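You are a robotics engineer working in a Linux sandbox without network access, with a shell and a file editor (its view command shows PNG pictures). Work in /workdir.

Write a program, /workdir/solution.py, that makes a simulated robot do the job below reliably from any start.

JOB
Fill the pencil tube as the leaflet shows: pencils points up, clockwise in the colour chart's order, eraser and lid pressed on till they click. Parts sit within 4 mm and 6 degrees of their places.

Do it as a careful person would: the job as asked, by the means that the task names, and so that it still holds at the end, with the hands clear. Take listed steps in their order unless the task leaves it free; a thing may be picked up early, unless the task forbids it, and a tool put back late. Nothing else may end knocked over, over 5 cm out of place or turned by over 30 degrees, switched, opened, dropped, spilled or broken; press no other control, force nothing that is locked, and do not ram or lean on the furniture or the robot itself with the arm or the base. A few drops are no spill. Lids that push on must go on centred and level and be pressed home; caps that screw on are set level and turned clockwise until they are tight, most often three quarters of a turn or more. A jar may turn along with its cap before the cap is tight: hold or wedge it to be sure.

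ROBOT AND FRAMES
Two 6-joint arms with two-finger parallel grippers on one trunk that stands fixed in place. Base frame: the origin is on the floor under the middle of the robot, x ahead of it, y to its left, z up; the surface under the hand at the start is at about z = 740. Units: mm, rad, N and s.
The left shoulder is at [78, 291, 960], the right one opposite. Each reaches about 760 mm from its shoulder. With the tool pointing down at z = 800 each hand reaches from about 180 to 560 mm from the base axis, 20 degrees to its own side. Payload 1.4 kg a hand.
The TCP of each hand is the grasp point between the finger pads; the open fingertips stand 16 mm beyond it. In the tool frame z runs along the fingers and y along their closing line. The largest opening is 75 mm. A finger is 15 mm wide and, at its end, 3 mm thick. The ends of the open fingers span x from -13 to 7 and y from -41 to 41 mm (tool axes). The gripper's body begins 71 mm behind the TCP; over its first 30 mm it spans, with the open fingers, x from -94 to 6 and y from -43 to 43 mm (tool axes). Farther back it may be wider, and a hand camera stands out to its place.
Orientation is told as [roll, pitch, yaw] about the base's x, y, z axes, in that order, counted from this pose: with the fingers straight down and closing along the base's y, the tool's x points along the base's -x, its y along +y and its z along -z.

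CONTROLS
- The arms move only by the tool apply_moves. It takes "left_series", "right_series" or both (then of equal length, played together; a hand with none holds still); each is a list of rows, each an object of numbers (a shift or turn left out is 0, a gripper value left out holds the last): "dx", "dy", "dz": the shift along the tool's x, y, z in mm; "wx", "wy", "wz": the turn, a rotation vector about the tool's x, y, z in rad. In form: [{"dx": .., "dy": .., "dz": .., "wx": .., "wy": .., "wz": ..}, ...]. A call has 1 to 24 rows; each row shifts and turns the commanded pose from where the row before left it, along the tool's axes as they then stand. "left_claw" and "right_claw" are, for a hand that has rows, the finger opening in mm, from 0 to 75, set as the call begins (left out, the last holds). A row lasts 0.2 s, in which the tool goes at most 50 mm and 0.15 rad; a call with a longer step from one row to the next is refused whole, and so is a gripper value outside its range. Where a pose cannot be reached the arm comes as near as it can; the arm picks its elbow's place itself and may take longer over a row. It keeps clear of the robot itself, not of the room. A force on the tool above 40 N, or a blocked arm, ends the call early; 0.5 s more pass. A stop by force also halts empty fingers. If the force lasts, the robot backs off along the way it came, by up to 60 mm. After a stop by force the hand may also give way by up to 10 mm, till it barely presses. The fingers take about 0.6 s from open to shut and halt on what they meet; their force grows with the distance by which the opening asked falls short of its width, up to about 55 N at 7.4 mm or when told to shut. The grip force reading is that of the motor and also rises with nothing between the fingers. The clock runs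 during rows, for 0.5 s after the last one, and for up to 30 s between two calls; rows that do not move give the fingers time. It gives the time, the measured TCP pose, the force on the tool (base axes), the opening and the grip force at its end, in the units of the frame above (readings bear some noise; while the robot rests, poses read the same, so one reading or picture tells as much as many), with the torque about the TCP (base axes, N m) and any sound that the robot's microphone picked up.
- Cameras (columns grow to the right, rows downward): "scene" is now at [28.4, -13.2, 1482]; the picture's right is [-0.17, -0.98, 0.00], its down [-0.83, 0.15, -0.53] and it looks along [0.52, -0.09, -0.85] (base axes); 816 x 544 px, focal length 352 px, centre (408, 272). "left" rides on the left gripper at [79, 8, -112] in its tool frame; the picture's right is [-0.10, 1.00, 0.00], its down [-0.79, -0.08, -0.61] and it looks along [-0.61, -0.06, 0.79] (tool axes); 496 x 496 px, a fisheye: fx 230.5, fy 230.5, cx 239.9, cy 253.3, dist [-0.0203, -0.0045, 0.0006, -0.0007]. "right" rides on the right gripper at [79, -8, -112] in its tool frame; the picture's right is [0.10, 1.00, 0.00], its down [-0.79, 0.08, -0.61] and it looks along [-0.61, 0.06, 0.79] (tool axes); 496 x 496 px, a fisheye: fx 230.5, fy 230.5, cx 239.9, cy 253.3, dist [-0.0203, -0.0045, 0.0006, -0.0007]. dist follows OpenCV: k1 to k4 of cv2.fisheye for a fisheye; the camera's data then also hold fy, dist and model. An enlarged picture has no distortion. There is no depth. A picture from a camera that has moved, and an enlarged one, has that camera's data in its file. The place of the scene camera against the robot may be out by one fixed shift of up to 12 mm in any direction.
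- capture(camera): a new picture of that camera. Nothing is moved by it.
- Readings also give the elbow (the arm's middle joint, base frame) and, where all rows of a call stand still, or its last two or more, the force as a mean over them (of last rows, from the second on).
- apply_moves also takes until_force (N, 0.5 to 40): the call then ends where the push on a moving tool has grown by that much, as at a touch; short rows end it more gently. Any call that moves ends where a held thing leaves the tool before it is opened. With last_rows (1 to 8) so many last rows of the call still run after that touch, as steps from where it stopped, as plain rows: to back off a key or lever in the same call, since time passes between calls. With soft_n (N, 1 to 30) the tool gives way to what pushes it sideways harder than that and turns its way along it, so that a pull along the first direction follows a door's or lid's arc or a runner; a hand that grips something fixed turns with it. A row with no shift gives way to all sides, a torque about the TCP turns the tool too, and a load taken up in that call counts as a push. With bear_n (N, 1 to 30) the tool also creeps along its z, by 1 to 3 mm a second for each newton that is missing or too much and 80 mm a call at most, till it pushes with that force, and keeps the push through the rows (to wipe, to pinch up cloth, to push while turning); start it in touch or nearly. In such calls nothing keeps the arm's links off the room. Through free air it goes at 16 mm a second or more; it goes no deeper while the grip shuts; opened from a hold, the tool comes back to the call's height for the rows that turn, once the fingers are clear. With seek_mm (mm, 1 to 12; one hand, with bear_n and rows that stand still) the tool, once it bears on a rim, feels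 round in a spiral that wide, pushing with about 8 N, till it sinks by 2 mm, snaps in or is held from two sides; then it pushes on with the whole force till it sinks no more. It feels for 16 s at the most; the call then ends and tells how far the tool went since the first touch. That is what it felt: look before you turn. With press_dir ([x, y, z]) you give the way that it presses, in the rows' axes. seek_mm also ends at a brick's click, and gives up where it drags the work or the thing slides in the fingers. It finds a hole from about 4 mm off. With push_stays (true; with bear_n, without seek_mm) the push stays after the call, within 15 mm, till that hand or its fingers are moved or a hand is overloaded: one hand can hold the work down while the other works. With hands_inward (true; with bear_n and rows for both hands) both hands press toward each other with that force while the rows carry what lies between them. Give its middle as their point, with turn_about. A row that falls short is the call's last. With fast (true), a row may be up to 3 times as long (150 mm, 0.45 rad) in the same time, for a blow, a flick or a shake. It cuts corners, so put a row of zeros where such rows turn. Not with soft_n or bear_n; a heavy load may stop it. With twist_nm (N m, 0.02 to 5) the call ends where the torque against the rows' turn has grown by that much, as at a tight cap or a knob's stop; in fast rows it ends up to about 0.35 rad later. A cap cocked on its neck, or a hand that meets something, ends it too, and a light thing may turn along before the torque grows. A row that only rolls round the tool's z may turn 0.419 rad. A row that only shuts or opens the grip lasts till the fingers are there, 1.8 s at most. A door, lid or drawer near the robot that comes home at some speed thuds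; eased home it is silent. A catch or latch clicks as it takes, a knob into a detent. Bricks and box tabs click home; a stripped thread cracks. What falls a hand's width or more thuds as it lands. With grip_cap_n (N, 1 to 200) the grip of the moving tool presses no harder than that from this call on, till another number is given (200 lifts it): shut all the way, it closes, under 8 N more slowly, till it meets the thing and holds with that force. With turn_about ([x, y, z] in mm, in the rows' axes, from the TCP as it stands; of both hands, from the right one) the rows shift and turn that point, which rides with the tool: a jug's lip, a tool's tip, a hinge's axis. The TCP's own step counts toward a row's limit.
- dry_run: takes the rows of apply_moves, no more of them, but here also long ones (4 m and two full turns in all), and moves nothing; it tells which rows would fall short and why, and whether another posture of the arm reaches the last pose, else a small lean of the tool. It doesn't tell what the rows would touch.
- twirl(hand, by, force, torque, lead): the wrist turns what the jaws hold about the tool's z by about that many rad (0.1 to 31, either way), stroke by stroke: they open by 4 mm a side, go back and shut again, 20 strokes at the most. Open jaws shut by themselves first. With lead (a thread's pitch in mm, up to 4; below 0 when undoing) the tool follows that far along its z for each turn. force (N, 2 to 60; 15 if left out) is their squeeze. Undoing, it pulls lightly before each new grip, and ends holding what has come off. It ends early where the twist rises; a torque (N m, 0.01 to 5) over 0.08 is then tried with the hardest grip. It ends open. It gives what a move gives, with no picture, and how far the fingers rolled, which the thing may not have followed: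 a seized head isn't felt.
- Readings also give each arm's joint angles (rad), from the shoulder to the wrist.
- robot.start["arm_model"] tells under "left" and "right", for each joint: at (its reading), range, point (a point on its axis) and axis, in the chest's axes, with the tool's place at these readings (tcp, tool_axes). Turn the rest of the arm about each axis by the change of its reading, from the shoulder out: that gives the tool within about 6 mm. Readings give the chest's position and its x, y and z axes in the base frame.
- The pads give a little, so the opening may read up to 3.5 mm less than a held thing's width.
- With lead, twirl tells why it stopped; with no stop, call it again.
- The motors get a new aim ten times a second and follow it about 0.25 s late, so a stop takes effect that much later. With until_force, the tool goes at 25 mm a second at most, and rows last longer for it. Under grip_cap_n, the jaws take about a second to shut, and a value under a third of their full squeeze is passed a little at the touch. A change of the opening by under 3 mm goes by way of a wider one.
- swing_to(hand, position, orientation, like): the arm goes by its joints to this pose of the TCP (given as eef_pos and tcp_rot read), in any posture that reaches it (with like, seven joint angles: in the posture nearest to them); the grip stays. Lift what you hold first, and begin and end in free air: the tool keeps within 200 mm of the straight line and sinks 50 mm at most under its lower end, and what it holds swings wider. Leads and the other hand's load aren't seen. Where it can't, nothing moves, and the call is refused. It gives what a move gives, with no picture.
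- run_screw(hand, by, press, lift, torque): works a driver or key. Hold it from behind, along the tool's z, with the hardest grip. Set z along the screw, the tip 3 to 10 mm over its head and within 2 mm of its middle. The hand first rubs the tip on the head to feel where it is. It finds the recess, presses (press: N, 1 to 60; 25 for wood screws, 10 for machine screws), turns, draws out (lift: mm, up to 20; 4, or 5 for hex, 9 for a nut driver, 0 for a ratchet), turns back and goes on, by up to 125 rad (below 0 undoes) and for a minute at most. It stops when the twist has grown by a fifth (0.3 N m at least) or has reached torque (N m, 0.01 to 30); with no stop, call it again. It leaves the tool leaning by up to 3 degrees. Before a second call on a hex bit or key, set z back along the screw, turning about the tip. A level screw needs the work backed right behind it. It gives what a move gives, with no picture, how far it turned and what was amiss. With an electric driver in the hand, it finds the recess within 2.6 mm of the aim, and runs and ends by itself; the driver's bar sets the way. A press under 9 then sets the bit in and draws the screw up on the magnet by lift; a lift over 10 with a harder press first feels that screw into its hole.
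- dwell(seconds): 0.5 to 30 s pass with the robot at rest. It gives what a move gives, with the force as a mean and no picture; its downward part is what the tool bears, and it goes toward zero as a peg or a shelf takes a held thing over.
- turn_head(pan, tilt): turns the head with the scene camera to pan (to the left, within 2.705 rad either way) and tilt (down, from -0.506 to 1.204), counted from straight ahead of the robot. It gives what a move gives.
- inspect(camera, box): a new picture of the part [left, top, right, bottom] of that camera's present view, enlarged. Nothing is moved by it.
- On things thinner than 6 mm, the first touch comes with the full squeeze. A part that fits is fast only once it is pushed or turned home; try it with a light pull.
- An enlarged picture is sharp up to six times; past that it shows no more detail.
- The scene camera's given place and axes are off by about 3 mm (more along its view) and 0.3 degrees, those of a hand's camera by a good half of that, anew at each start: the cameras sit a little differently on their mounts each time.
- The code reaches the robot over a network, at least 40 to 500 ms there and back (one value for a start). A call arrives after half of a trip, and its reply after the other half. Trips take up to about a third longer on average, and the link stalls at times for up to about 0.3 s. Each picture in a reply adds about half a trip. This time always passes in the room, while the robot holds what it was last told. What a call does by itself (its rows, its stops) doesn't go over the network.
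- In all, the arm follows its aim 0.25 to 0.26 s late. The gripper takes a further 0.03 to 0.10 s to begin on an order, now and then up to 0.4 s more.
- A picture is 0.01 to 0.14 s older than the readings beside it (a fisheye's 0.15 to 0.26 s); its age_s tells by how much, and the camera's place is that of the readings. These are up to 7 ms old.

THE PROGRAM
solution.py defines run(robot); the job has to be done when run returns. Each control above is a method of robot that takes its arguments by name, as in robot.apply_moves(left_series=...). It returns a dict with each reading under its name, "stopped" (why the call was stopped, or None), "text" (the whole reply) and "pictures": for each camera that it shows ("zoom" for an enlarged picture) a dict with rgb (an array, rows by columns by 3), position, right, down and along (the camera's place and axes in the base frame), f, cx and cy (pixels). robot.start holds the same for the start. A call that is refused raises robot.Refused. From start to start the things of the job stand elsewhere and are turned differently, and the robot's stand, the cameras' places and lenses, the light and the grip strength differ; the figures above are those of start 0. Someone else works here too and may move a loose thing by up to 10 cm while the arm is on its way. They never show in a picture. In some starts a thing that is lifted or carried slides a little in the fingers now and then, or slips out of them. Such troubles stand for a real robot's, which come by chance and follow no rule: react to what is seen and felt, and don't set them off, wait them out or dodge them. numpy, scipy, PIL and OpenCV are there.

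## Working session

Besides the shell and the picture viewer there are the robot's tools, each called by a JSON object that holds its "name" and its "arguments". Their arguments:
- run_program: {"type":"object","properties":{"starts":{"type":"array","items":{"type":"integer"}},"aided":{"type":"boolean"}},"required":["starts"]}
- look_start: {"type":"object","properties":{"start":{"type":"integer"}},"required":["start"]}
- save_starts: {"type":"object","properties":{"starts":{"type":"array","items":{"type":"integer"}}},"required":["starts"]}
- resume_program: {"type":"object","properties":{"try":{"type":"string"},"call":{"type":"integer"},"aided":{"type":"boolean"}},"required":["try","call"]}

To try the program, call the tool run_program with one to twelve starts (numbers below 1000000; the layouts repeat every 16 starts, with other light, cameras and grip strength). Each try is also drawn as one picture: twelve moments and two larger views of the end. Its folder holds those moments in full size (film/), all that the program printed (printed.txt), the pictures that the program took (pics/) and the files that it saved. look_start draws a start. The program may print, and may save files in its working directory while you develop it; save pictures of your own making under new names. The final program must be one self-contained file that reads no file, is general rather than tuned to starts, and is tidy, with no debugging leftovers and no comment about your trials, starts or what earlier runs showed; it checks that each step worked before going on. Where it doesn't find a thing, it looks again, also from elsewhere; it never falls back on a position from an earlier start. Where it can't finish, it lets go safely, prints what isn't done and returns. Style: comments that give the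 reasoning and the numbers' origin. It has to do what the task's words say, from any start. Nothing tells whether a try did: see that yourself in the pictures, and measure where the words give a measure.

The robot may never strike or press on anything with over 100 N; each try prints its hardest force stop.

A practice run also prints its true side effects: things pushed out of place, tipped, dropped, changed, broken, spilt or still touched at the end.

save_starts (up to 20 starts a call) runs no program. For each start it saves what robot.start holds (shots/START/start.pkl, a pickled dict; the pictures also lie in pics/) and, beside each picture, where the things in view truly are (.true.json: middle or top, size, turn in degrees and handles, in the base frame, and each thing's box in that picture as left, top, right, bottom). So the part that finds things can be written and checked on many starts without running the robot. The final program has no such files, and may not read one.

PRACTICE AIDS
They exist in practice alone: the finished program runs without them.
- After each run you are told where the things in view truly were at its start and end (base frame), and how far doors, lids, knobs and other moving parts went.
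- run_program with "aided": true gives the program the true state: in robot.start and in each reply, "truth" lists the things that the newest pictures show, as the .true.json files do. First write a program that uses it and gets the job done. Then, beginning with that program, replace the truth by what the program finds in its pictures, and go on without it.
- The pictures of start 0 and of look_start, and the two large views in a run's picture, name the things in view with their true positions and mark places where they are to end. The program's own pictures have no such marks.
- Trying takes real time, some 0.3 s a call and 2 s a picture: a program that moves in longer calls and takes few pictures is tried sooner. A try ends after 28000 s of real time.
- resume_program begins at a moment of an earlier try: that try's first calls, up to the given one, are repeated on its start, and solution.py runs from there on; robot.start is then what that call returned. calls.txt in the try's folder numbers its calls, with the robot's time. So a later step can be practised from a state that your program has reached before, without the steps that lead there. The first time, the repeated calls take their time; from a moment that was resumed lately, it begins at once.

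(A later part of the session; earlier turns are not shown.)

```bash
cd /workdir/dev; cat parts/7_job.py
```

```text
# ------------------------------------------------------------------ the job

# base: what a part goes on; seat: the height of its foot there; mouth: the height at which it
# enters; play: how far it can sit off centre; grip: the height of the pads on it; width: its
# width there; opening: of the fingers around it; squeeze and press: newtons for holding it
# and, at the most, for pressing it home (the eraser clicks at about 6 and the lid at 14).
Part = namedtuple("Part", "base seat mouth play grip width opening squeeze press")
PARTS = {"tube": Part("holder", 9.6, 30, 1.0, 50, 57, 75, 12, 0),
         "insert": Part("tube", 3.6, 88, 0.8, 95, 12, 32, 25, 0),
         "eraser": Part("insert", 104, 112, 0.4, 15, 17, 40, 40, 24),
         **dict.fromkeys(PENCILS, Part("insert", 2.8, 79.8, 0.7, 150, 7, 19, 20, 0)),
         "lid": Part("tube", 68.5, 88, 0.4, 108, 58.6, 75, 25, 24)}  # in the leaflet's order
Plan = namedtuple("Plan", "arm grip tilt taking fitting")
HOPELESS = -0.5  # merits of poses run from 1 (roomy) over 0 (touching) to -1 (out of reach)
POINTS = 178  # the height of the pencils' points in the insert
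# Where a pencil changes hands (given by the left hand): here all joints have 0.8 rad to spare.
HANDOVER = np.array([460.0, -17, 1000]), unit(np.array([0.113, -0.782, 0.614]))
PAD = np.array([-3.0, 0, 5])  # the middle of the pads in the tool's axes
# How far a part may shift and turn between the pads, in the tool's axes, as it is taken or carried.
SETTLING = spread((1.5, 0.4, 1.5), (0.012, 0.03, 0.012))
SLIP = spread((1.5, 0.1, 1.5), (0.004, 0.03, 0.004))
# How far the tube and the insert can be nudged within their play.
NUDGE = spread((0.4, 0.4, 0.2), (0.005, 0.005, 0.03))


def gripping(point, heading, tilt):
    """The tool's pose with the middle of its pads at a point."""
    return hand_pose(point, heading, tilt) @ frame(-PAD)


def above_table(grip):
    """A grip, raised if need be so that the fingertips just meet the table."""
    return shifted(grip, Z * max(TABLE - carry(grip, FINGERS[1].skin)[:, 2].min(), 0))


def stands(pose):
    return pose[2, 2] > 0.7


def grip_at(name, pose, tilt, way):
    """The grip on a part at a pose. way is the heading if it stands; if it lies, +1 leans the
    fingers toward its top and -1 toward its foot. 50 mm up, a pencil is between the racks."""
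    if stands(pose):
        return gripping(carry(pose, Z * PARTS[name].grip), way, tilt)
    return above_table(gripping(carry(pose, Z * 50), bearing(way * pose[:3, 2]), tilt))


def backed(pose, distance):
    """A tool pose drawn back between the planes of its pads, a little steeper than the fingers."""
    return pose @ frame(-distance * (Z + 0.25 * X))


class Job:
    """The leaflet's steps, each with its checks."""

    def __init__(self, robot):
        self.rig = Rig(robot)
        self.world, self.arms = self.rig.world, list(self.rig.arms.values())
        self.finder = Finder(self.rig)
        self.first_hole, self.pressed = 0, set()

    def other(self, arm):
        return self.arms[arm is self.arms[0]]

    # -- where things go

    def mouth(self, name):
        """Where a part's foot enters its base, in the base's axes."""
        if name in PENCILS:
            return HOLES[(self.first_hole - PENCILS.index(name)) % 10]
        return Z * PARTS[name].mouth

    def seat(self, name):
        return self.mouth(name) + Z * (PARTS[name].seat - PARTS[name].mouth)

    def foot(self, name):
        """A part's foot as seen from its mouth."""
        return self.world.relative(name, PARTS[name].base)[:3, 3] - self.mouth(name)

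    def entered(self, name):
        foot = self.foot(name)
        return foot[2] < 1 and np.hypot(*foot[:2]) < 3.5

    def is_home(self, name):
        """Within 3 mm and 4 degrees of its seat, which leaves the task's bounds a margin.

        A pencil's height is seen to about 3 mm only; one that sticks does so far higher up.
        """
        pose = self.world.relative(name, PARTS[name].base)
        x, y, z = pose[:3, 3] - self.seat(name)
        return (np.hypot(x, y) < 3 and z < (7 if name in PENCILS else 3) and pose[2, 2] > np.cos(np.radians(4))
                and (name in self.pressed or not PARTS[name].press))

    def clear_height(self, name):
        """How far above its mouth a part's foot clears all that stands in the tube."""
        return 25 + (POINTS + 4 - PARTS[name].mouth if name in (*PENCILS, "lid") else 0)

    def over(self, arm, height, heading):
        """The tool's pose that holds its part upright, with the foot at a height above its mouth."""
        name = arm.holds
        foot = self.world.pose(PARTS[name].base) @ frame(self.mouth(name) + Z * height)
        tool = self.world.relative(arm.side + " tool", name)
        return foot @ frame(turn=Z * (heading + np.pi / 2 - bearing((foot @ tool)[:3, 1]))) @ tool

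    def on_load(self, arm, height=0):
        """The point of the held part's axis at a height above its foot, in the tool's axes."""
        return carry(self.world.relative(arm.holds, arm.side + " tool"), Z * height)

    def hold(self, arm):
        """Height of the pads on the held part, and the tool's tilt when that stands upright."""
        tool = self.world.relative(arm.side + " tool", arm.holds)
        return carry(tool, PAD)[2], np.arctan2(-tool[2, 0], -tool[2, 2])

    # -- planning

    def reach(self, arm, pose):
        q = self.world.joints(arm, pose)
        if room_left(q) < 0.02:
            raise Setback(f"the {arm.side} arm cannot reach that far")
        return q

    def ease(self, arm, poses, opening, ignore):
        """Up to 1: how much room an arm has at these poses, in its joints and among the parts."""
        joints = [self.world.joints(arm, pose) for pose in poses]
        if any(q is None for q in joints):
            return -1
        # An elbow at 0.55 rad is only 6 mm from full stretch, which the arm's error may use up.
        room = min(min(room_left(q), q[2] - 0.55) for q in joints)
        if room < 0.08:
            return -1
        obstacles = self.world.obstacles(arm, ignore)
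        gap = min(self.world.clearance(arm, q, obstacles, opening, coarse=False) for q in joints)
        return min(room / 0.35, gap / 20, 1)

    def best_heading(self, arm, point, tilt, rise, opening, ignore, liked):
        """The roomiest heading for a grip at a point, the nearer to the liked one the better."""
        def merit(heading):
            grip = gripping(point, heading, tilt)
            poses = [grip, backed(grip, 60), shifted(grip, Z * rise)]
            return self.ease(arm, poses, opening, ignore) - 0.25 * abs(wrap(heading - liked))
        headings = bearing(point - arm.shoulder[:3, 3]) + np.linspace(-0.9, 0.9, 13)
        return max((merit(heading), heading) for heading in headings)

    def fitting_heading(self, arm, name, tilt):
        """From which side to fit a part: best across the scene camera's view, for two views."""
        part = PARTS[name]
        base = carry(self.world.pose(part.base), self.mouth(name) * [1, 1, 0])
        liked = bearing(base - self.world.pose("scene")[:3, 3]) - arm.outward * 1.1
        low = POINTS + 18 if name in PENCILS else part.seat + part.grip
        high = part.mouth + part.grip + self.clear_height(name)
        return self.best_heading(arm, base + Z * low, tilt, high - low, part.opening,
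                                 [name, part.base, *PENCILS], liked)

    def picking_heading(self, arm, name, tilt):
        point = carry(self.world.pose(name), Z * PARTS[name].grip)
        return self.best_heading(arm, point, tilt, 40, PARTS[name].opening, [name, PARTS[name].base],
                                 bearing(point - arm.shoulder[:3, 3]))

    def fitting_tilt(self, arm, name):
        """The merit and the tilt of the grip that suits the fitting best."""
        return max((self.fitting_heading(arm, name, tilt)[0] - 0.5 * abs(tilt - 0.8), tilt)
                   for tilt in (0.8, 0.95, 1.1, 1.25))

    def suits(self, arm):
        """Whether the job can go on from the hold that an arm has on its part."""
        name, (height, tilt) = arm.holds, self.hold(arm)
        if name in PENCILS and height < 100:
            return tilt > 0 and self.fitting_tilt(self.other(arm), name)[0] > HOPELESS
        return self.entered(name) or self.fitting_heading(arm, name, tilt)[0] > HOPELESS

    def grip_on(self, name, tilt, way):
        """The grip on a part where it is now."""
        return grip_at(name, self.world.pose(name), tilt, way)

    def ease_at(self, arm, name, grip):
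        ignore = PENCILS if name in PENCILS else [name]
        return self.ease(arm, [grip, backed(grip, 65)], PARTS[name].opening, ignore)

    def plans(self, name):
        """The ways to take a loose part: arm, grip, and the merits of taking and of fitting it."""
        for arm in self.arms:
            if stands(self.world.pose(name)):
                for tilt in (0.45, 0.6, 0.75, 0.9, 1.05, 1.2):
                    merit, heading = self.picking_heading(arm, name, tilt)
                    yield Plan(arm, partial(self.grip_on, name, tilt, heading), tilt,
                               merit, self.fitting_heading(arm, name, tilt)[0])
            else:  # a pencil has to change hands, as no wrist can both take it and stand it up
                fitting = {1: self.fitting_tilt(self.other(arm), name)[0], -1: -1}
                for tilt, way in itertools.product((0, 0.2, 0.45, 0.6, 0.75), (1, -1)):
                    grip = partial(self.grip_on, name, tilt, way)
                    yield Plan(arm, grip, tilt, self.ease_at(arm, name, grip()), fitting[way])

    def bare_place(self, arm, taker):
        """The tool's pose for putting its load on bare wood, best where taker can take it well."""
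        name, world = arm.holds, self.world
        held, tilt = world.relative(name, arm.side + " tool"), self.hold(arm)[1]
        if name in PENCILS:
            tilt -= np.sign(tilt) * np.pi / 2
        picture, back, options = self.rig.enlarged("scene", None), inverse(world.pose("scene")), []
        for spot, heading in itertools.product(table_grid(40), np.linspace(-2, 2, 11)):
            grip = gripping(spot, heading, tilt)
            skin = carry(grip @ held, SHAPES[name].skin)
            grip = above_table(shifted(grip, Z * (TABLE - skin[:, 2].min())))
            around = (skin[::3, None] * [1, 1, 0] + circle(35, TABLE, 6)).reshape(-1, 3)
            if np.percentile(picture.like("wood", carry(back, around)), 2) < 0.25:
                continue
            placing = self.ease_at(arm, name, grip)
            if placing > 0:
                way = 1 if name in PENCILS else bearing(spot - taker.shoulder[:3, 3])
                taking = self.ease_at(taker, name, grip_at(name, grip @ held, 0.6, way))
                options.append((min(placing, taking) - abs(spot[1]) / 2000 - abs(heading) / 20, grip))
        if not options:
            raise Setback(f"there is no room to put the {name} down")
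        return max(options, key=lambda option: option[0])[1]

    # -- measuring

    def see(self, camera, name):
        if not self.rig.look(camera, [name])[name]:
            raise Setback(f"the {camera} camera does not show the {name} where it was")

    def see_load(self, arm, cameras):
        """Measure how the held part sits in the fingers now; it may have slid on the way."""
        for widening in (2, 6):
            self.world.loosen(arm.holds, widening * SLIP, self.rig.tool(arm))
            if any(self.rig.look(camera, [arm.holds])[arm.holds] for camera in cameras):
                return
        raise Setback(f"the {arm.holds} is not seen in the hand")

    def gauge(self, arm, cameras, slip):
        """Measure the held part together with its base; gives the foot's place from the mouth."""
        name, world = arm.holds, self.world
        base = PARTS[name].base
        world.loosen(name, slip * SLIP, self.rig.tool(arm))
        others = [base] if base == "holder" else [base, world.parent[base]]
        skin, sunk = SHAPES[name].skin, max(-self.foot(name)[2], 0)
        rim = circle(40, 30, 12) if base == "holder" else circle(29, 76, 12)
        focus = np.vstack([carry(world.pose(name), skin[(skin[:, 2] > sunk - 10) & (skin[:, 2] < sunk + 45)]),
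                           carry(world.pose(base), rim)])
        based = loaded = missed = False
        for camera in dict.fromkeys([*cameras, arm.side, "scene"]):
            if camera in cameras or not based or (missed and not loaded):
                seen = self.rig.look(camera, [name, *others], focus)
                based, loaded = based or any(seen[other] for other in others), loaded or seen[name]
                # A part that is merely hidden keeps its estimate: its flanks alone would mislead.
                missed = missed or (camera == arm.side and seen[name] is False)
        if not based:
            raise Setback(f"the {base} is not where it was")
        if missed and not (loaded or self.entered(name)):
            raise Setback(f"the {name} has slid in the fingers")
        return self.foot(name)

    # -- single actions

    def take(self, arm, name, grip, opening):
        """Close in on a part and grip it. grip() gives the tool's pose from the newest estimate."""
        rig, world, part = self.rig, self.world, PARTS[name]
        turn = 0.025 if name in PENCILS else 0.12  # the pads must lie along a pencil
        unsure = np.sqrt(np.trace(world.doubt(name, arm.side)[0][:3, :3])) > 8
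        arm.opening = opening
        rig.travel(arm, self.reach(arm, backed(grip(), 110 if unsure else 65)), **{arm.side + "_claw": opening})
        for distance, within in ((60, 6), (24, 2.5), (0, 1.8))[0 if unsure else 1:]:
            self.see(arm.side, name)
            rig.glide(arm, backed(grip(), distance), PAD, within, turn)
        rig.look(arm.side, [name])  # the fingers may hide it by now
        rig.glide(arm, grip(), PAD, 2.2, turn)
        rig.claw(arm, 0, part.squeeze)
        if not -5 < arm.width - part.width < 2.5:
            raise Setback(f"the fingers shut to {arm.width:.0f} mm on the {name}")
        arm.holds = name
        pose, tool = world.pose(name), rig.tool(arm)
        at_pads = carry(pose, Z * carry(inverse(pose), carry(tool, PAD))[2])
        centred = shifted(pose, -tool[:3, 1] * carry(inverse(tool), at_pads)[1])
        world.attach(name, arm.side + " tool", centred, SETTLING, tool)

    def lift(self, arm, height):
        self.rig.glide(arm, shifted(self.rig.tool(arm), Z * height), PAD, 8)

    def back_off(self, arm, opening):
        """Open the fingers and draw them off what is between them."""
        arm.holds = None
        self.rig.claw(arm, opening)
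        self.rig.glide(arm, backed(self.rig.tool(arm), 48), PAD, 8, stride=20, leg=25)

    def set_down(self, arm, taker):
        """Put the held part on the table, lowering it until the table bears it, and let go."""
        rig, name = self.rig, arm.holds
        rig.park(arm)
        self.see_load(arm, [arm.side])
        grip = self.bare_place(arm, taker)
        rig.travel(arm, self.reach(arm, shifted(grip, 45 * Z)))
        rig.glide(arm, shifted(grip, 8 * Z), PAD, 2, 0.03, leg=20)
        for _ in range(5):
            height = rig.tool(arm)[2, 3]
            rig.steer(arm, shifted(grip, Z * (height - 4 - grip[2, 3])), PAD, allowance(1.5, 0.03), 4, 0.5)
            if height - rig.tool(arm)[2, 3] < 1.2:
                break
        rig.relax(arm)
        pose = self.world.pose(name)
        gap = carry(pose, SHAPES[name].skin)[:, 2].min() - TABLE
        self.world.attach(name, None, shifted(pose, -Z * gap), spread(4, 0.03))
        self.back_off(arm, PARTS[name].opening)
        rig.park(arm)

    def pick(self, name):
        """Take a loose part, if possible with a hold from which the job can go on."""
        plans = list(self.plans(name))
        direct = [plan for plan in plans if min(plan.taking, plan.fitting) > HOPELESS]
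        # A tilt of 0.6 rad keeps both the hand's camera off the table and the wrist low.
        plan = max(direct or plans, key=lambda plan: (min(plan.taking, plan.fitting) if direct else plan.taking)
                   - 0.5 * abs(plan.tilt - 0.6))
        if plan.taking <= HOPELESS:
            raise Setback(f"no hand reaches the {name}")
        self.take(plan.arm, name, plan.grip, PARTS[name].opening)
        if not self.entered(name):
            self.lift(plan.arm, 35)
        return plan.arm

    def hand_over(self, giver):
        """Pass a pencil to the other hand, which takes it from above, next to its point."""
        rig, world, name = self.rig, self.world, giver.holds
        taker = self.other(giver)
        tilt = self.fitting_tilt(taker, name)[1]
        origin, axis = (v * [1, giver.outward, 1] for v in HANDOVER)
        held, options = world.relative(giver.side + " tool", name), []
        on_flats = bearing(held[:, 1]) - np.pi / 2  # the giver's pads have settled on two flats
        for spin in np.radians(np.arange(0, 360, 20)):
            pose = along(origin, axis) @ frame(turn=Z * spin)
            for flat in on_flats + np.radians(np.arange(0, 360, 60)):
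                grip = frame(turn=Z * flat) @ gripping(Z * PARTS[name].grip, 0, tilt)
                room = min(room_left(world.joints(arm, backed(pose @ tool, distance)))
                           for arm, tool in ((giver, held), (taker, grip)) for distance in (0, 65))
                options.append((room, pose @ held, grip))
        _, offer, grip = max(options, key=lambda option: option[0])
        rig.travel(giver, self.reach(giver, offer))
        self.see_load(giver, ["scene", giver.side])  # the giver's own camera sees it end on
        self.take(taker, name, lambda: world.pose(name) @ grip, 30)
        self.back_off(giver, 30)
        rig.park(giver)
        return taker

    def approach(self, arm, heading):
        """Carry the held part over its mouth and bring it down to just above that."""
        rig, top = self.rig, self.clear_height(arm.holds)
        rig.travel(arm, self.reach(arm, self.over(arm, top, heading)))
        self.see_load(arm, [arm.side, "scene"])
        self.gauge(arm, ["scene"] if top > 30 else [arm.side], 0)
        if top > 30:  # down between the pencils, in short legs that stay within their gaps
            rig.glide(arm, self.over(arm, top - 15, heading), self.on_load(arm), 1.5)
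            if arm.holds == "lid":
                self.gauge(arm, [arm.side], 0.1)
            rig.glide(arm, self.over(arm, 14, heading), self.on_load(arm), 2.5, leg=24)
            self.gauge(arm, [arm.side], 0.1)
        rig.glide(arm, self.over(arm, 7, heading), self.on_load(arm), 1.5, leg=20)

    def sink(self, arm, heading):
        """Lower the held part into its mouth. False if it lands on the rim instead.

        A step that makes no way is followed by a shorter one with more push: aiming far below
        what bears the part would only drive the hand sideways.
        """
        rig, world, name = self.rig, self.world, arm.holds
        part = PARTS[name]
        # A pencil slides the rest of its way, as the fingers must stay above the others' points.
        end = (POINTS + 18 - self.hold(arm)[0] if name in PENCILS else part.seat) - part.mouth
        clicks, leg, push, unseen = rig.clicks, 4.0, 0, 0
        height = self.foot(name)[2]
        for _ in range(40):
            leg = min(leg, max((height - end) / 2, 3))
            goal = self.over(arm, max(height - leg, end - 1), heading)
            rig.steer(arm, goal, self.on_load(arm, max(-height, 0)), allowance(0.6), 4, push)
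            gone = height - self.foot(name)[2]
            height, unseen = height - gone, unseen + gone
            if rig.clicks > clicks if part.press else height < end + 1.5:
                return True
            # Under a hard push the arm gives, which its readings show as way made.
            stalled = gone < min(0.3 * leg, 1) or push > 8 and part.press
            leg, push = (2, push + 2 + push / 3) if stalled else (np.clip(1.6 * gone, 2, 9), push * (gone < leg))
            if (stalled and push > 3) or unseen > 20:
                world.loosen(part.base, NUDGE)
                foot, unseen = self.gauge(arm, [arm.side], 0.5), 0
                height = foot[2]
                if rig.clicks > clicks:
                    return True
                if push > max(part.press, 9) or (height > -2 and np.hypot(*foot[:2]) > 1.5):
                    break
        if part.press:  # a click between two calls goes unheard; then the full push vouches for it
            return push > part.press and height < end + 2
        return height < max(end + 3, -15)

    def insert(self, arm, heading):
        """Line the held part up just above its mouth and sink it, afresh if it does not go in."""
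        rig, name = self.rig, arm.holds
        for _ in range(4):
            if self.gauge(arm, [arm.side, "scene"], 0.3)[2] > 0:
                rig.glide(arm, self.over(arm, 2.5, heading), self.on_load(arm), 0.6, stride=4)
            if self.sink(arm, heading):
                return self.pressed.add(name)
            rig.relax(arm)
            rig.glide(arm, self.over(arm, 5, heading), self.on_load(arm), 2, stride=5, leg=12)
        raise Setback(f"the {name} does not go home on the {PARTS[name].base}")

    def release(self, arm):
        """Let go of the held part and measure, from the hand and from the head, that it is home."""
        rig, world, name = self.rig, self.world, arm.holds
        base, play = PARTS[name].base, PARTS[name].play
        rig.relax(arm)
        held = world.relative(name, base)
        seat, drop = frame(self.seat(name), Z * bearing(held[:, 0])), max(held[2, 3] - PARTS[name].seat, 0)
        leeway = spread((play, play, 2 + min(drop, 4)), (play / 70, play / 70, 0.1))
        world.attach(name, base, world.pose(base) @ seat, leeway)
        self.back_off(arm, PARTS[name].opening)
        for other in {base, world.parent[base]} - {None, "holder"}:
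            world.loosen(other, NUDGE)
        seen = rig.look(arm.side, [name, base])[name]
        rig.park(arm)
        seen = rig.look("scene", [name, base])[name] or seen
        if not seen:  # it may have stuck where it was let go
            world.attach(name, base, world.pose(base) @ held, spread((1, 1, 3 + drop / 2), (0.03, 0.03, 0.1)))
        if not (seen and self.is_home(name)):
            raise Setback(f"the {name} does not sit home")
        if name in PENCILS:  # its hole tells its place better than the pictures do
            world.attach(name, base, world.pose(base) @ seat, leeway)

    # -- the steps

    def fit(self, name):
        """Bring a part home from whatever state it is in, if need be by way of the table."""
        arm = next((arm for arm in self.arms if arm.holds == name), None)
        for _ in range(4):
            if arm is None:
                self.finder.locate(name)
                if self.is_home(name):
                    return
                arm = self.pick(name)
            if self.suits(arm):
                break
            fitter = max(self.arms, key=lambda arm: self.fitting_tilt(arm, name)[0])
            self.set_down(arm, self.other(fitter) if name in PENCILS else fitter)
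            arm = None
        else:
            raise Setback(f"no hand reaches both the {name} and the {PARTS[name].base}")
        if name in PENCILS and self.hold(arm)[0] < 100:
            arm = self.hand_over(arm)
        if self.entered(name):
            heading = bearing(self.rig.tool(arm)[:, 1]) - np.pi / 2
        else:
            heading = self.fitting_heading(arm, name, self.hold(arm)[1])[1]
            if name == PENCILS[0]:
                self.choose_first_hole(heading)
            self.approach(arm, heading)
        self.insert(arm, heading)
        self.release(arm)

    def choose_first_hole(self, heading):
        """The last holes, which are the hardest to see, are to face the head and the hand."""
        insert = self.world.pose("insert")
        to_head = unit(self.world.pose("scene")[:2, 3] - insert[:2, 3])
        open_side = bearing(to_head - [np.cos(heading), np.sin(heading)])
        self.first_hole = round((open_side - bearing(insert[:, 0])) / (2 * np.pi / 10) - 0.5)

    def recover(self):
        """After a setback: feel what is still held, draw both hands away and find the holder."""
        for arm in sorted(self.arms, key=lambda arm: bool(arm.holds)):
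            name = arm.holds
            if name:
                self.rig.claw(arm, 0, PARTS[name].squeeze)
                if arm.width < 0.4 * PARTS[name].width:
                    self.world.forget(name)
                    arm.holds = None
            if arm.parked:
                continue
            self.rig.relax(arm)
            if not arm.holds:
                self.back_off(arm, max(arm.opening, min(arm.width + 12, 75)))
            elif self.world.knows(PARTS[name].base) and np.hypot(*self.foot(name)[:2]) < 60:
                self.lift(arm, max(self.clear_height(name) - self.foot(name)[2], 1))
            self.rig.park(arm)
        if self.finder.locate("holder") and self.world.parent.get("insert") == "tube":
            self.world.loosen("insert", spread(0, (0, 0, 0.15)))  # it may have been turned as well

    def persist(self, name):
        """Try a step several times; True once it has worked."""
        for attempt in range(8):
            try:
                if attempt or not self.world.knows("holder"):
                    self.recover()
                self.fit(name)
                return True
            except Setback as setback:
                print(f"{name}: {setback}")
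        return False

    def work(self):
        """Do all steps in their order; gives the parts that are not fitted."""
        for arm in self.arms:
            self.rig.park(arm)
        self.finder.find(list(SHAPES), self.finder.survey(), racked=True)
        left = list(itertools.dropwhile(self.persist, PARTS))
        if left:
            self.leave()
        return left

    def leave(self):
        """Give up safely: put down what is held and get the hands out of the way."""
        for _ in range(3):
            with suppress(Setback):
                self.recover()
            with suppress(Setback):
                for arm in self.arms:
                    if arm.holds:
                        self.set_down(arm, arm)
                return


def run(robot):
    left = Job(robot).work()
    print("Not fitted: " + ", ".join(left) if left else "The pencil tube is filled and closed.")
```

```bash
cd /workdir/dev; cat parts/4_world.py parts/6_find.py
```

```text
# ------------------------------------------------------------------ the estimate

def spread(shift, turn):
    """Standard deviations of a twist, each half given as one number or as three."""
    return np.concatenate([np.broadcast_to(shift, 3), np.broadcast_to(turn, 3)]).astype(float)


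# What is left of an arm's error beyond its base and joint offsets, and over how much
# joint travel (rad) that rest changes; fitted to hand pictures of parts at known places.
PLAY, PLAY_TRAVEL = spread(1.5, 0.005), 0.6
# No single picture is trusted beyond this, for the errors of the shapes and of the edges.
FIT_FLOOR = spread(0.12, 0.002)
# Neighbouring edge points err alike, so a whole outline counts as so many free points at most.
FREE_POINTS = 32

TRAY_RIM = 10.0  # the trays are not tracked, so everything keeps above their rims
# The front of the trunk's cross-beam, as far out as the robot keeps its hands from it.
TRUNK = np.array(list(itertools.product([115.0], range(-240, 241, 30), range(800, 961, 40))))

Fit = namedtuple("Fit", "name camera quality count twist covariance prior gain start")


class World:
    """Kalman filter over a tree of frames: arms, tools, cameras and parts.

    Each frame is its parent's pose times a nominal offset times a small unknown twist.
    A tool's nominal offset comes from the joint readings plus unknown joint offsets.
    """

    def __init__(self, arms, pictures):
        self.arms = arms
        names = ["scene", *SHAPES] + [side + piece for side in arms
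                                      for piece in ("", " base", " joints", " tool")]
        self.slot = {name: slice(6 * k, 6 * k + 6) for k, name in enumerate(names)}
        self.state = np.zeros(6 * len(names))
        self.covariance = np.zeros((len(self.state),) * 2)
        self.parent, self.offset = {}, {}
        # Camera errors are the task's figures; the arms' were fitted to hand pictures.
        self.attach("scene", None, pictures["scene"].pose, spread(6, 0.006))
        for side, arm in arms.items():
            self.attach(side + " base", None, arm.shoulder, spread(4, 0.018))
            self.attach(side + " joints", None, np.eye(4), spread(0.022, 0.022))
            self.attach(side + " tool", side + " base", np.eye(4), PLAY)
            self.attach(side, side + " tool", pictures[side].pose, spread(1.7, 0.003))
            self.offset[side] = inverse(arm.shoulder @ chain(arm.q)[-1]) @ pictures[side].pose

    @property
    def parts(self):
        return [name for name in SHAPES if self.knows(name)]

    def knows(self, name):
        return name is None or (name in self.parent and self.knows(self.parent[name]))

    def pose(self, name):
        if name is None:
            return np.eye(4)
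        if name.endswith(" tool"):
            return self.links(self.arms[name[:-5]])[-1]
        return self.pose(self.parent[name]) @ self.offset[name] @ from_twist(self.state[self.slot[name]])

    def relative(self, name, other):
        return inverse(self.pose(other)) @ self.pose(name)

    def links(self, arm, q=None):
        """True poses of an arm's links and tool at its present or at other joint readings."""
        base = self.pose(arm.side + " base")
        angles = (arm.q if q is None else q) + self.state[self.slot[arm.side + " joints"]]
        poses = [base @ link for link in chain(angles)]
        poses[-1] = poses[-1] @ from_twist(self.state[self.slot[arm.side + " tool"]])
        return poses

    def joints(self, arm, pose):
        """The joint readings at which the tool truly has this pose, or None."""
        play = from_twist(self.state[self.slot[arm.side + " tool"]])
        q = joints_for(inverse(self.pose(arm.side + " base")) @ pose @ inverse(play))
        return None if q is None else q - self.state[self.slot[arm.side + " joints"]]

    def joint_motions(self, arm, about=ZERO):
        """The twist about a point that each joint gives the tool, as columns."""
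        links = np.array(self.links(arm)[:6])
        axes = np.einsum("kij,kj->ki", links[:, :3, :3], AXES)
        return np.hstack([np.cross(axes, about - links[:, :3, 3]), axes]).T

    def sensitivity(self, name):
        """How a frame moves, as a twist about the base's origin, with each unknown."""
        if name is None:
            return np.zeros((6, len(self.state)))
        matrix = self.sensitivity(self.parent[name])
        matrix[:, self.slot[name]] = adjoint(self.pose(name))
        if name.endswith(" tool"):
            matrix[:, self.slot[name[:-5] + " joints"]] = self.joint_motions(self.arms[name[:-5]])
        return matrix

    def doubt(self, name, other):
        """Covariance of a frame's pose against another's, in its own axes, and its sensitivity."""
        matrix = adjoint(inverse(self.pose(name))) @ (self.sensitivity(name) - self.sensitivity(other))
        return matrix @ self.covariance @ matrix.T, matrix

    def attach(self, name, parent, pose, deviations, about=None):
        """Start a frame afresh at a pose, riding on parent."""
        slot = self.slot[name]
        self.parent[name], self.offset[name] = parent, inverse(self.pose(parent)) @ pose
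        self.state[slot] = self.covariance[slot] = self.covariance[:, slot] = 0
        self.loosen(name, deviations, about)

    def loosen(self, name, deviations, about=None):
        """Allow for an unseen motion, told in the frame's own axes or in those of about."""
        root = np.diag(deviations)
        if about is not None:
            root = adjoint(inverse(self.pose(name)) @ about) @ root
        self.covariance[self.slot[name], self.slot[name]] += root @ root.T

    def forget(self, name):
        self.parent.pop(name, None)

    def travelled(self, arm, step):
        """An arm has moved: what was known of its play fades."""
        kept, slot = np.exp(-np.linalg.norm(step) / PLAY_TRAVEL), self.slot[arm.side + " tool"]
        self.state[slot] *= kept
        self.covariance[slot] *= kept
        self.covariance[:, slot] *= kept
        self.loosen(arm.side + " tool", PLAY * np.sqrt(1 - kept ** 2))
        # The first joint has 0.003 rad of backlash each way, which its reading does not show.
        self.loosen(arm.side + " joints", np.eye(6)[0] * min(abs(step[0]), 0.002))

    # -- what is in the way

    def pieces(self, arm, q=None, opening=None):
        """Poses and hulls of an arm's pieces."""
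        links = self.links(arm, q)
        half = (arm.width if opening is None else opening) / 2
        return ([(links[k], hull) for k, hull in PIECES]
                + [(links[-1] @ frame(Y * side * half), hull) for side, hull in FINGERS.items()])

    def obstacles(self, arm, ignore=()):
        """Points on the trunk, the parts and the other arm, which an arm has to keep away from."""
        points = [TRUNK] + [carry(self.pose(name), SHAPES[name].skin) for name in self.parts
                            if name != arm.holds and name not in ignore]
        for other in self.arms.values():
            if other is not arm:
                points += [carry(pose, hull.skin) for pose, hull in self.pieces(other)]
        return np.vstack(points)

    def clearance(self, arm, q, obstacles, opening=None, coarse=True):
        """The least distance of an arm from the obstacles and from the table.

        Coarse moves also have to keep the load clear, and the fingertips off the table.
        """
        pieces = self.pieces(arm, q, opening)[2:]
        faces = np.vstack([hull.faces @ inverse(pose) for pose, hull in pieces])
        gaps = (obstacles @ faces[:, :3].T + faces[:, 3]).reshape(len(obstacles), len(pieces), -1).max(-1)
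        low = [carry(pose, hull.skin)[:, 2].min() for pose, hull in pieces[:None if coarse else -2]]
        gap = min(gaps.min(), min(low) - TABLE - TRAY_RIM)
        if arm.holds and coarse:
            shape = SHAPES[arm.holds]
            pose = self.links(arm, q)[-1] @ self.relative(arm.holds, arm.side + " tool")
            gap = min(gap, shape.distance(carry(inverse(pose), obstacles)),
                      carry(pose, shape.skin)[:, 2].min() - TABLE - TRAY_RIM)
        return gap

    def blinds(self, camera):
        """A test for points that the robot or another part hides from a camera."""
        eye, faces = self.pose(camera)[:3, 3], []
        for arm in self.arms.values():
            margin = 1.5 if arm.side == camera else 4  # a hand's own fingers are known best
            faces += [hull.faces @ inverse(pose) - [0, 0, 0, margin] for pose, hull in self.pieces(arm)]
        faces = np.array([f for f in faces if (f @ [*eye, 1]).max() > 0])  # not the camera's own case
        at_eye = faces @ [*eye, 1]
        parts = {name: inverse(self.pose(name)) for name in self.parts}

        def hidden(points, own):
            at_point = np.einsum("hfk,nk->nhf", faces[..., :3], points) + faces[..., 3]
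            crossing = at_point / (at_point - at_eye + 1e-9)
            enters = np.where(at_point > 0, np.where(at_eye > 0, 2, crossing), 0).max(-1)
            leaves = np.where(at_eye > 0, np.where(at_point > 0, -1, crossing), 1).min(-1)
            mask = (enters < leaves).any(-1)
            for name, back in parts.items():
                if name != own:
                    mask |= SHAPES[name].hides(carry(back, points), carry(back, eye), 0.8)
            return mask
        return hidden

    # -- measuring

    def visible(self, picture, name, pose, hidden):
        """The outline and the paint of a part at a pose (camera's axes) that a picture can show."""
        shape, eye, camera = SHAPES[name], inverse(pose)[:3, 3], self.pose(picture.camera)

        def seen(points):
            return picture.shows(carry(pose, points)) & ~hidden(carry(camera @ pose, points), name)

        outline = shape.outline(eye)
        keep = seen(outline.points) & ~shape.hides(outline.points, eye, -0.5)
        paints = [(colour, spots[seen(spots)]) for colour, spots in shape.paints]
        return Outline(*(a[keep] for a in outline)), paints

    def fit(self, picture, name):
        """Fit a part's outline to a picture without changing the estimate; None if out of sight."""
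        start = self.relative(name, picture.camera)
        prior, matrix = self.doubt(name, picture.camera)
        prior += np.diag(FIT_FLOOR ** 2)
        hidden = self.blinds(picture.camera)
        outline, paints = self.visible(picture, name, start, hidden)
        if len(outline.points) < 10:
            return None
        twist = Template(picture, start, outline, paints).search(prior)
        # The seventh unknown is a swelling of the whole outline, by blur or by a pencil's roll.
        unknown, stiffness = np.append(twist, 0), np.zeros((7, 7))
        stiffness[:6, :6] = np.linalg.inv(prior)
        for reach in (3.0, 2.0):
            pose = start @ from_twist(unknown[:6])
            outline, paints = self.visible(picture, name, pose, hidden)
            if len(outline.points) < 10:
                return None
            pixels, normals, shifts, swelling = in_picture(picture, pose, outline)
            per_mm = np.linalg.norm(shifts[:, :3], axis=1).mean()
            loose = SHAPES[name].loose_edge
            stiffness[6, 6] = 1 / (loose ** 2 + (0.1 / per_mm) ** 2)
            slopes = np.column_stack([shifts, swelling])
            swollen = pixels + normals * (swelling * unknown[6])[:, None]
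            offsets, clearness = picture.edges_near(swollen, normals, reach + (0.1 + loose) * per_mm)
            wanted, tolerance = offsets + slopes @ unknown, 0.6 + 0.08 * per_mm
            for widening in (3, 2, 1.4, 1, 1):
                misses = (wanted - slopes @ unknown) / (tolerance * widening)
                weights = clearness / (1 + misses ** 2) ** 2
                weights /= 1 + weights.sum() / FREE_POINTS
                normal = stiffness + slopes.T * weights @ slopes / tolerance ** 2
                unknown = np.linalg.solve(normal, slopes.T * weights @ wanted / tolerance ** 2)
        quality = np.mean(clearness * (abs(wanted - slopes @ unknown) < 1.3 * tolerance))
        colour, spots = paints[0]
        if len(spots) and self.parent[name] is None:  # a loose thing may be mistaken for another
            quality *= np.interp(picture.like(colour, carry(pose, spots)).mean(), (0, 0.25), (0.5, 1))
        gain = self.covariance @ matrix.T @ stiffness[:6, :6]
        return Fit(name, picture.camera, quality, len(pixels), unknown[:6],
                   np.linalg.inv(normal)[:6, :6], prior, gain, start)

    def accept(self, fit):
        """Take a fit into the estimate. A second step makes up for the curvature of large turns."""
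        matrix = self.doubt(fit.name, fit.camera)[1]
        goal = fit.start @ from_twist(matrix @ fit.gain @ fit.twist)
        self.state += fit.gain @ fit.twist
        self.state += fit.gain @ twist_of(inverse(self.relative(fit.name, fit.camera)) @ goal)
        self.covariance -= fit.gain @ (fit.prior - fit.covariance) @ fit.gain.T
        self.covariance = (self.covariance + self.covariance.T) / 2


# ------------------------------------------------------------------ finding parts

RACK = 761.4  # height of a pencil's axis in the tray's racks

# A place where a part may be: the poses to try there, how far off they may be, who saw it.
Guess = namedtuple("Guess", "score place poses deviations camera")


def standing_guesses(world, picture, name):
    """The best-scoring upright place of a part in each cell of the table that a picture shows."""
    back, hidden = inverse(world.pose(picture.camera)), world.blinds(picture.camera)
    shape, cell = SHAPES[name], 80
    # The holder stands on the table, which fixes all heights; the rest may be 6 mm up, in a tray.
    lift = 0 if name == "holder" else 3
    for middle in table_grid(cell) + Z * lift:
        pose = back @ frame(middle)
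        if not picture.shows(pose[:3, 3], -40):
            continue
        step = max(2.5 * np.linalg.norm(pose[:3, 3]) / picture.focal, 2.0)  # 2.5 pixels
        steps = np.arange(-cell / 2, cell / 2 + step, step)
        twists = np.zeros((len(steps) ** 2, 6))
        twists[:, :2] = list(itertools.product(steps, steps))
        colour, spots = shape.paints[0]
        twists = twists[picture.like(colour, carry(pose, twists[:, None, :3] + spots)).mean(1) > 0.15]
        if not len(twists):
            continue
        eye = inverse(pose)[:3, 3]
        outline = shape.outline(eye)
        keep = ~shape.hides(outline.points, eye, -0.5) & ~outline.spins.any(1)
        scores = Template(picture, pose, Outline(*(a[keep] for a in outline)), shape.paints).scores(twists, 1)
        place = middle + twists[scores.argmax(), :3]
        if not hidden(place[None] + Z * shape.height / 2, name)[0]:
            turns = np.radians((0, 12, 24)) if shape.marks else [0]  # the holes repeat every 36 degrees
            yield Guess(scores.max(), place, [frame(place, Z * turn) for turn in turns],
                        spread((6, 6, max(lift, 0.3)), (0.003, 0.003, 0.1)), picture.camera)


def pencil_guesses(world, picture, name, racked):
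    """Where a picture shows a bar of a pencil's colour and length, in the racks or anywhere."""
    back = inverse(world.pose(picture.camera))

    def like(points):
        return picture.like(name, carry(back, points))

    def bar(points, way):
        aside = 9 * np.cross(Z, way)
        return like(points) - np.maximum(like(points + aside), like(points - aside))

    spots = table_grid(3) + Z * (RACK - TABLE if racked else 10)
    spots = spots[picture.shows(carry(back, spots))]
    spots = spots[like(spots) > 0.15]
    # Only thin things count: the colour must fade on two opposite sides.
    thin = np.max([bar(spots, way) for way in circle(1, 0, 8)[:4]], axis=0)
    spots = spots[np.argsort(-thin)[:300]]
    ways = circle(1, 0, 180)[:90]
    runs = np.linspace(-74, 74, 12)[:, None] * ways[:, None]
    scores = bar(spots[:, None, None] + runs, ways[:, None]).mean(-1)
    paint = np.pad(np.ones(79), 6, constant_values=-1) / 79  # 157 mm of colour and none beyond
    deviations = spread((0.5, 4, 5), (0.03, 0.004, 0.02)) if racked else spread((9, 7, 8), (0.04, 0.08, 0.02))
    for k in np.argsort(-scores.max(1))[:40]:
        way = ways[scores[k].argmax()]
        line = spots[k] + np.arange(-168, 169, 2)[:, None] * way
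        matches = np.convolve(bar(line, way) * picture.shows(carry(back, line)), paint, "same")
        middle = line[matches.argmax()]
        poses = [along(middle - 78 * axis, axis, np.cross(Z, axis)) for axis in (way, -way)]
        yield Guess(matches.max(), middle, poses, deviations, picture.camera)


def pointed(picture, pose):
    """How far the stretch where a pencil's cone should be stands out from both its sides.

    That is 1.5 or more at a point, and 0.5 or less beyond a blunt end.
    """
    cone = carry(pose, np.array(on_axis(*range(159, 174))))
    aside = 4.5 * unit(np.cross(pose[:3, 2], cone))
    here, *sides = colour_features(picture.sample(picture.project(np.array([cone, cone + aside, cone - aside])))
                                   / picture.wood)
    return np.linalg.norm(sides - here, axis=-1).min(0).mean()


def best_apart(guesses, distance, count):
    """The best few guesses, no two of them near each other."""
    chosen = []
    for guess in sorted(guesses, key=lambda guess: -guess.score):
        if all(np.linalg.norm(guess.place - other.place) > distance for other in chosen):
            chosen.append(guess)
    return chosen[:count]


class Finder:
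    """Searches the whole table for parts whose place is not known."""

    def __init__(self, rig):
        self.rig, self.world = rig, rig.world

    def survey(self):
        """The reachable table from the scene camera, in overlapping enlarged tiles."""
        view = self.rig.views["scene"]
        spots = np.vstack([table_grid(20) + Z * z for z in (0, 120)])
        spots = carry(inverse(self.world.pose("scene")), spots)
        pixels = view.project(spots[view.shows(spots)])
        tile, low = view.size / 2.5, pixels.min(0)
        high = np.maximum(pixels.max(0) - tile, low)
        counts = np.ceil((high - low) / (tile - 90)).astype(int) + 1  # 90 pixels hold a pencil
        for corner in itertools.product(*map(np.linspace, low, high, counts)):
            yield self.rig.enlarged("scene", [*corner, *(corner + tile)])

    def find(self, names, pictures, racked=False):
        """Look for parts in pictures, and try the likeliest places until the outline fits at one."""
        guesses = {name: [] for name in names}
        for name in names:
            self.world.forget(name)
        for picture in pictures:
            for name in names:
                guesses[name] += (pencil_guesses(self.world, picture, name, racked) if name in PENCILS
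                                  else standing_guesses(self.world, picture, name))
        return all([any(self.confirm(name, guess) for guess in best_apart(guesses[name], 16, 4))
                    for name in names])

    def confirm(self, name, guess):
        """Keep the one of a guess's poses that fits an enlarged picture best, if it fits well."""
        world, options = self.world, []
        skin = np.vstack([carry(pose, SHAPES[name].skin) for pose in guess.poses])
        picture = self.rig.picture(guess.camera, skin, 20)
        for pose in guess.poses:
            world.attach(name, None, pose, guess.deviations)
            fit = world.fit(picture, name)
            if fit:
                point = pointed(picture, fit.start @ from_twist(fit.twist)) if name in PENCILS else 0
                options.append((fit.quality + 0.3 * point, pose, fit))
        world.forget(name)
        if options:
            _, pose, fit = max(options, key=lambda option: option[0])
            if fit.quality > SURE_FIT:
                world.attach(name, None, pose, guess.deviations)
                world.accept(fit)
        return world.knows(name)

    def search(self, name):
        """Find a part: from the head, and then with each free hand's camera from three places."""
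        rig = self.rig
        if self.find([name], self.survey()):
            return
        for arm in rig.arms.values():
            if arm.holds:
                continue
            for swing in (0.35, -0.15, -0.65):
                # The hand is then 300 mm over the table, and its camera looks ahead and down.
                rig.travel(arm, np.array([swing * arm.outward, 0.25, 1.45, 1.44, 0, 0]))
                if self.find([name], [rig.enlarged(arm.side, None)]):
                    return rig.park(arm)
            rig.park(arm)
        raise Setback(f"the {name} is nowhere to be seen")

    def locate(self, name):
        """Measure a loose part where it was, or else search for it. True if it has moved."""
        if self.world.knows(name):
            self.world.loosen(name, spread((1, 1, 0), 0), frame(self.world.pose(name)[:3, 3]))
            if self.rig.look("scene", [name])[name] is not False:
                return False
        self.search(name)
        return True
```

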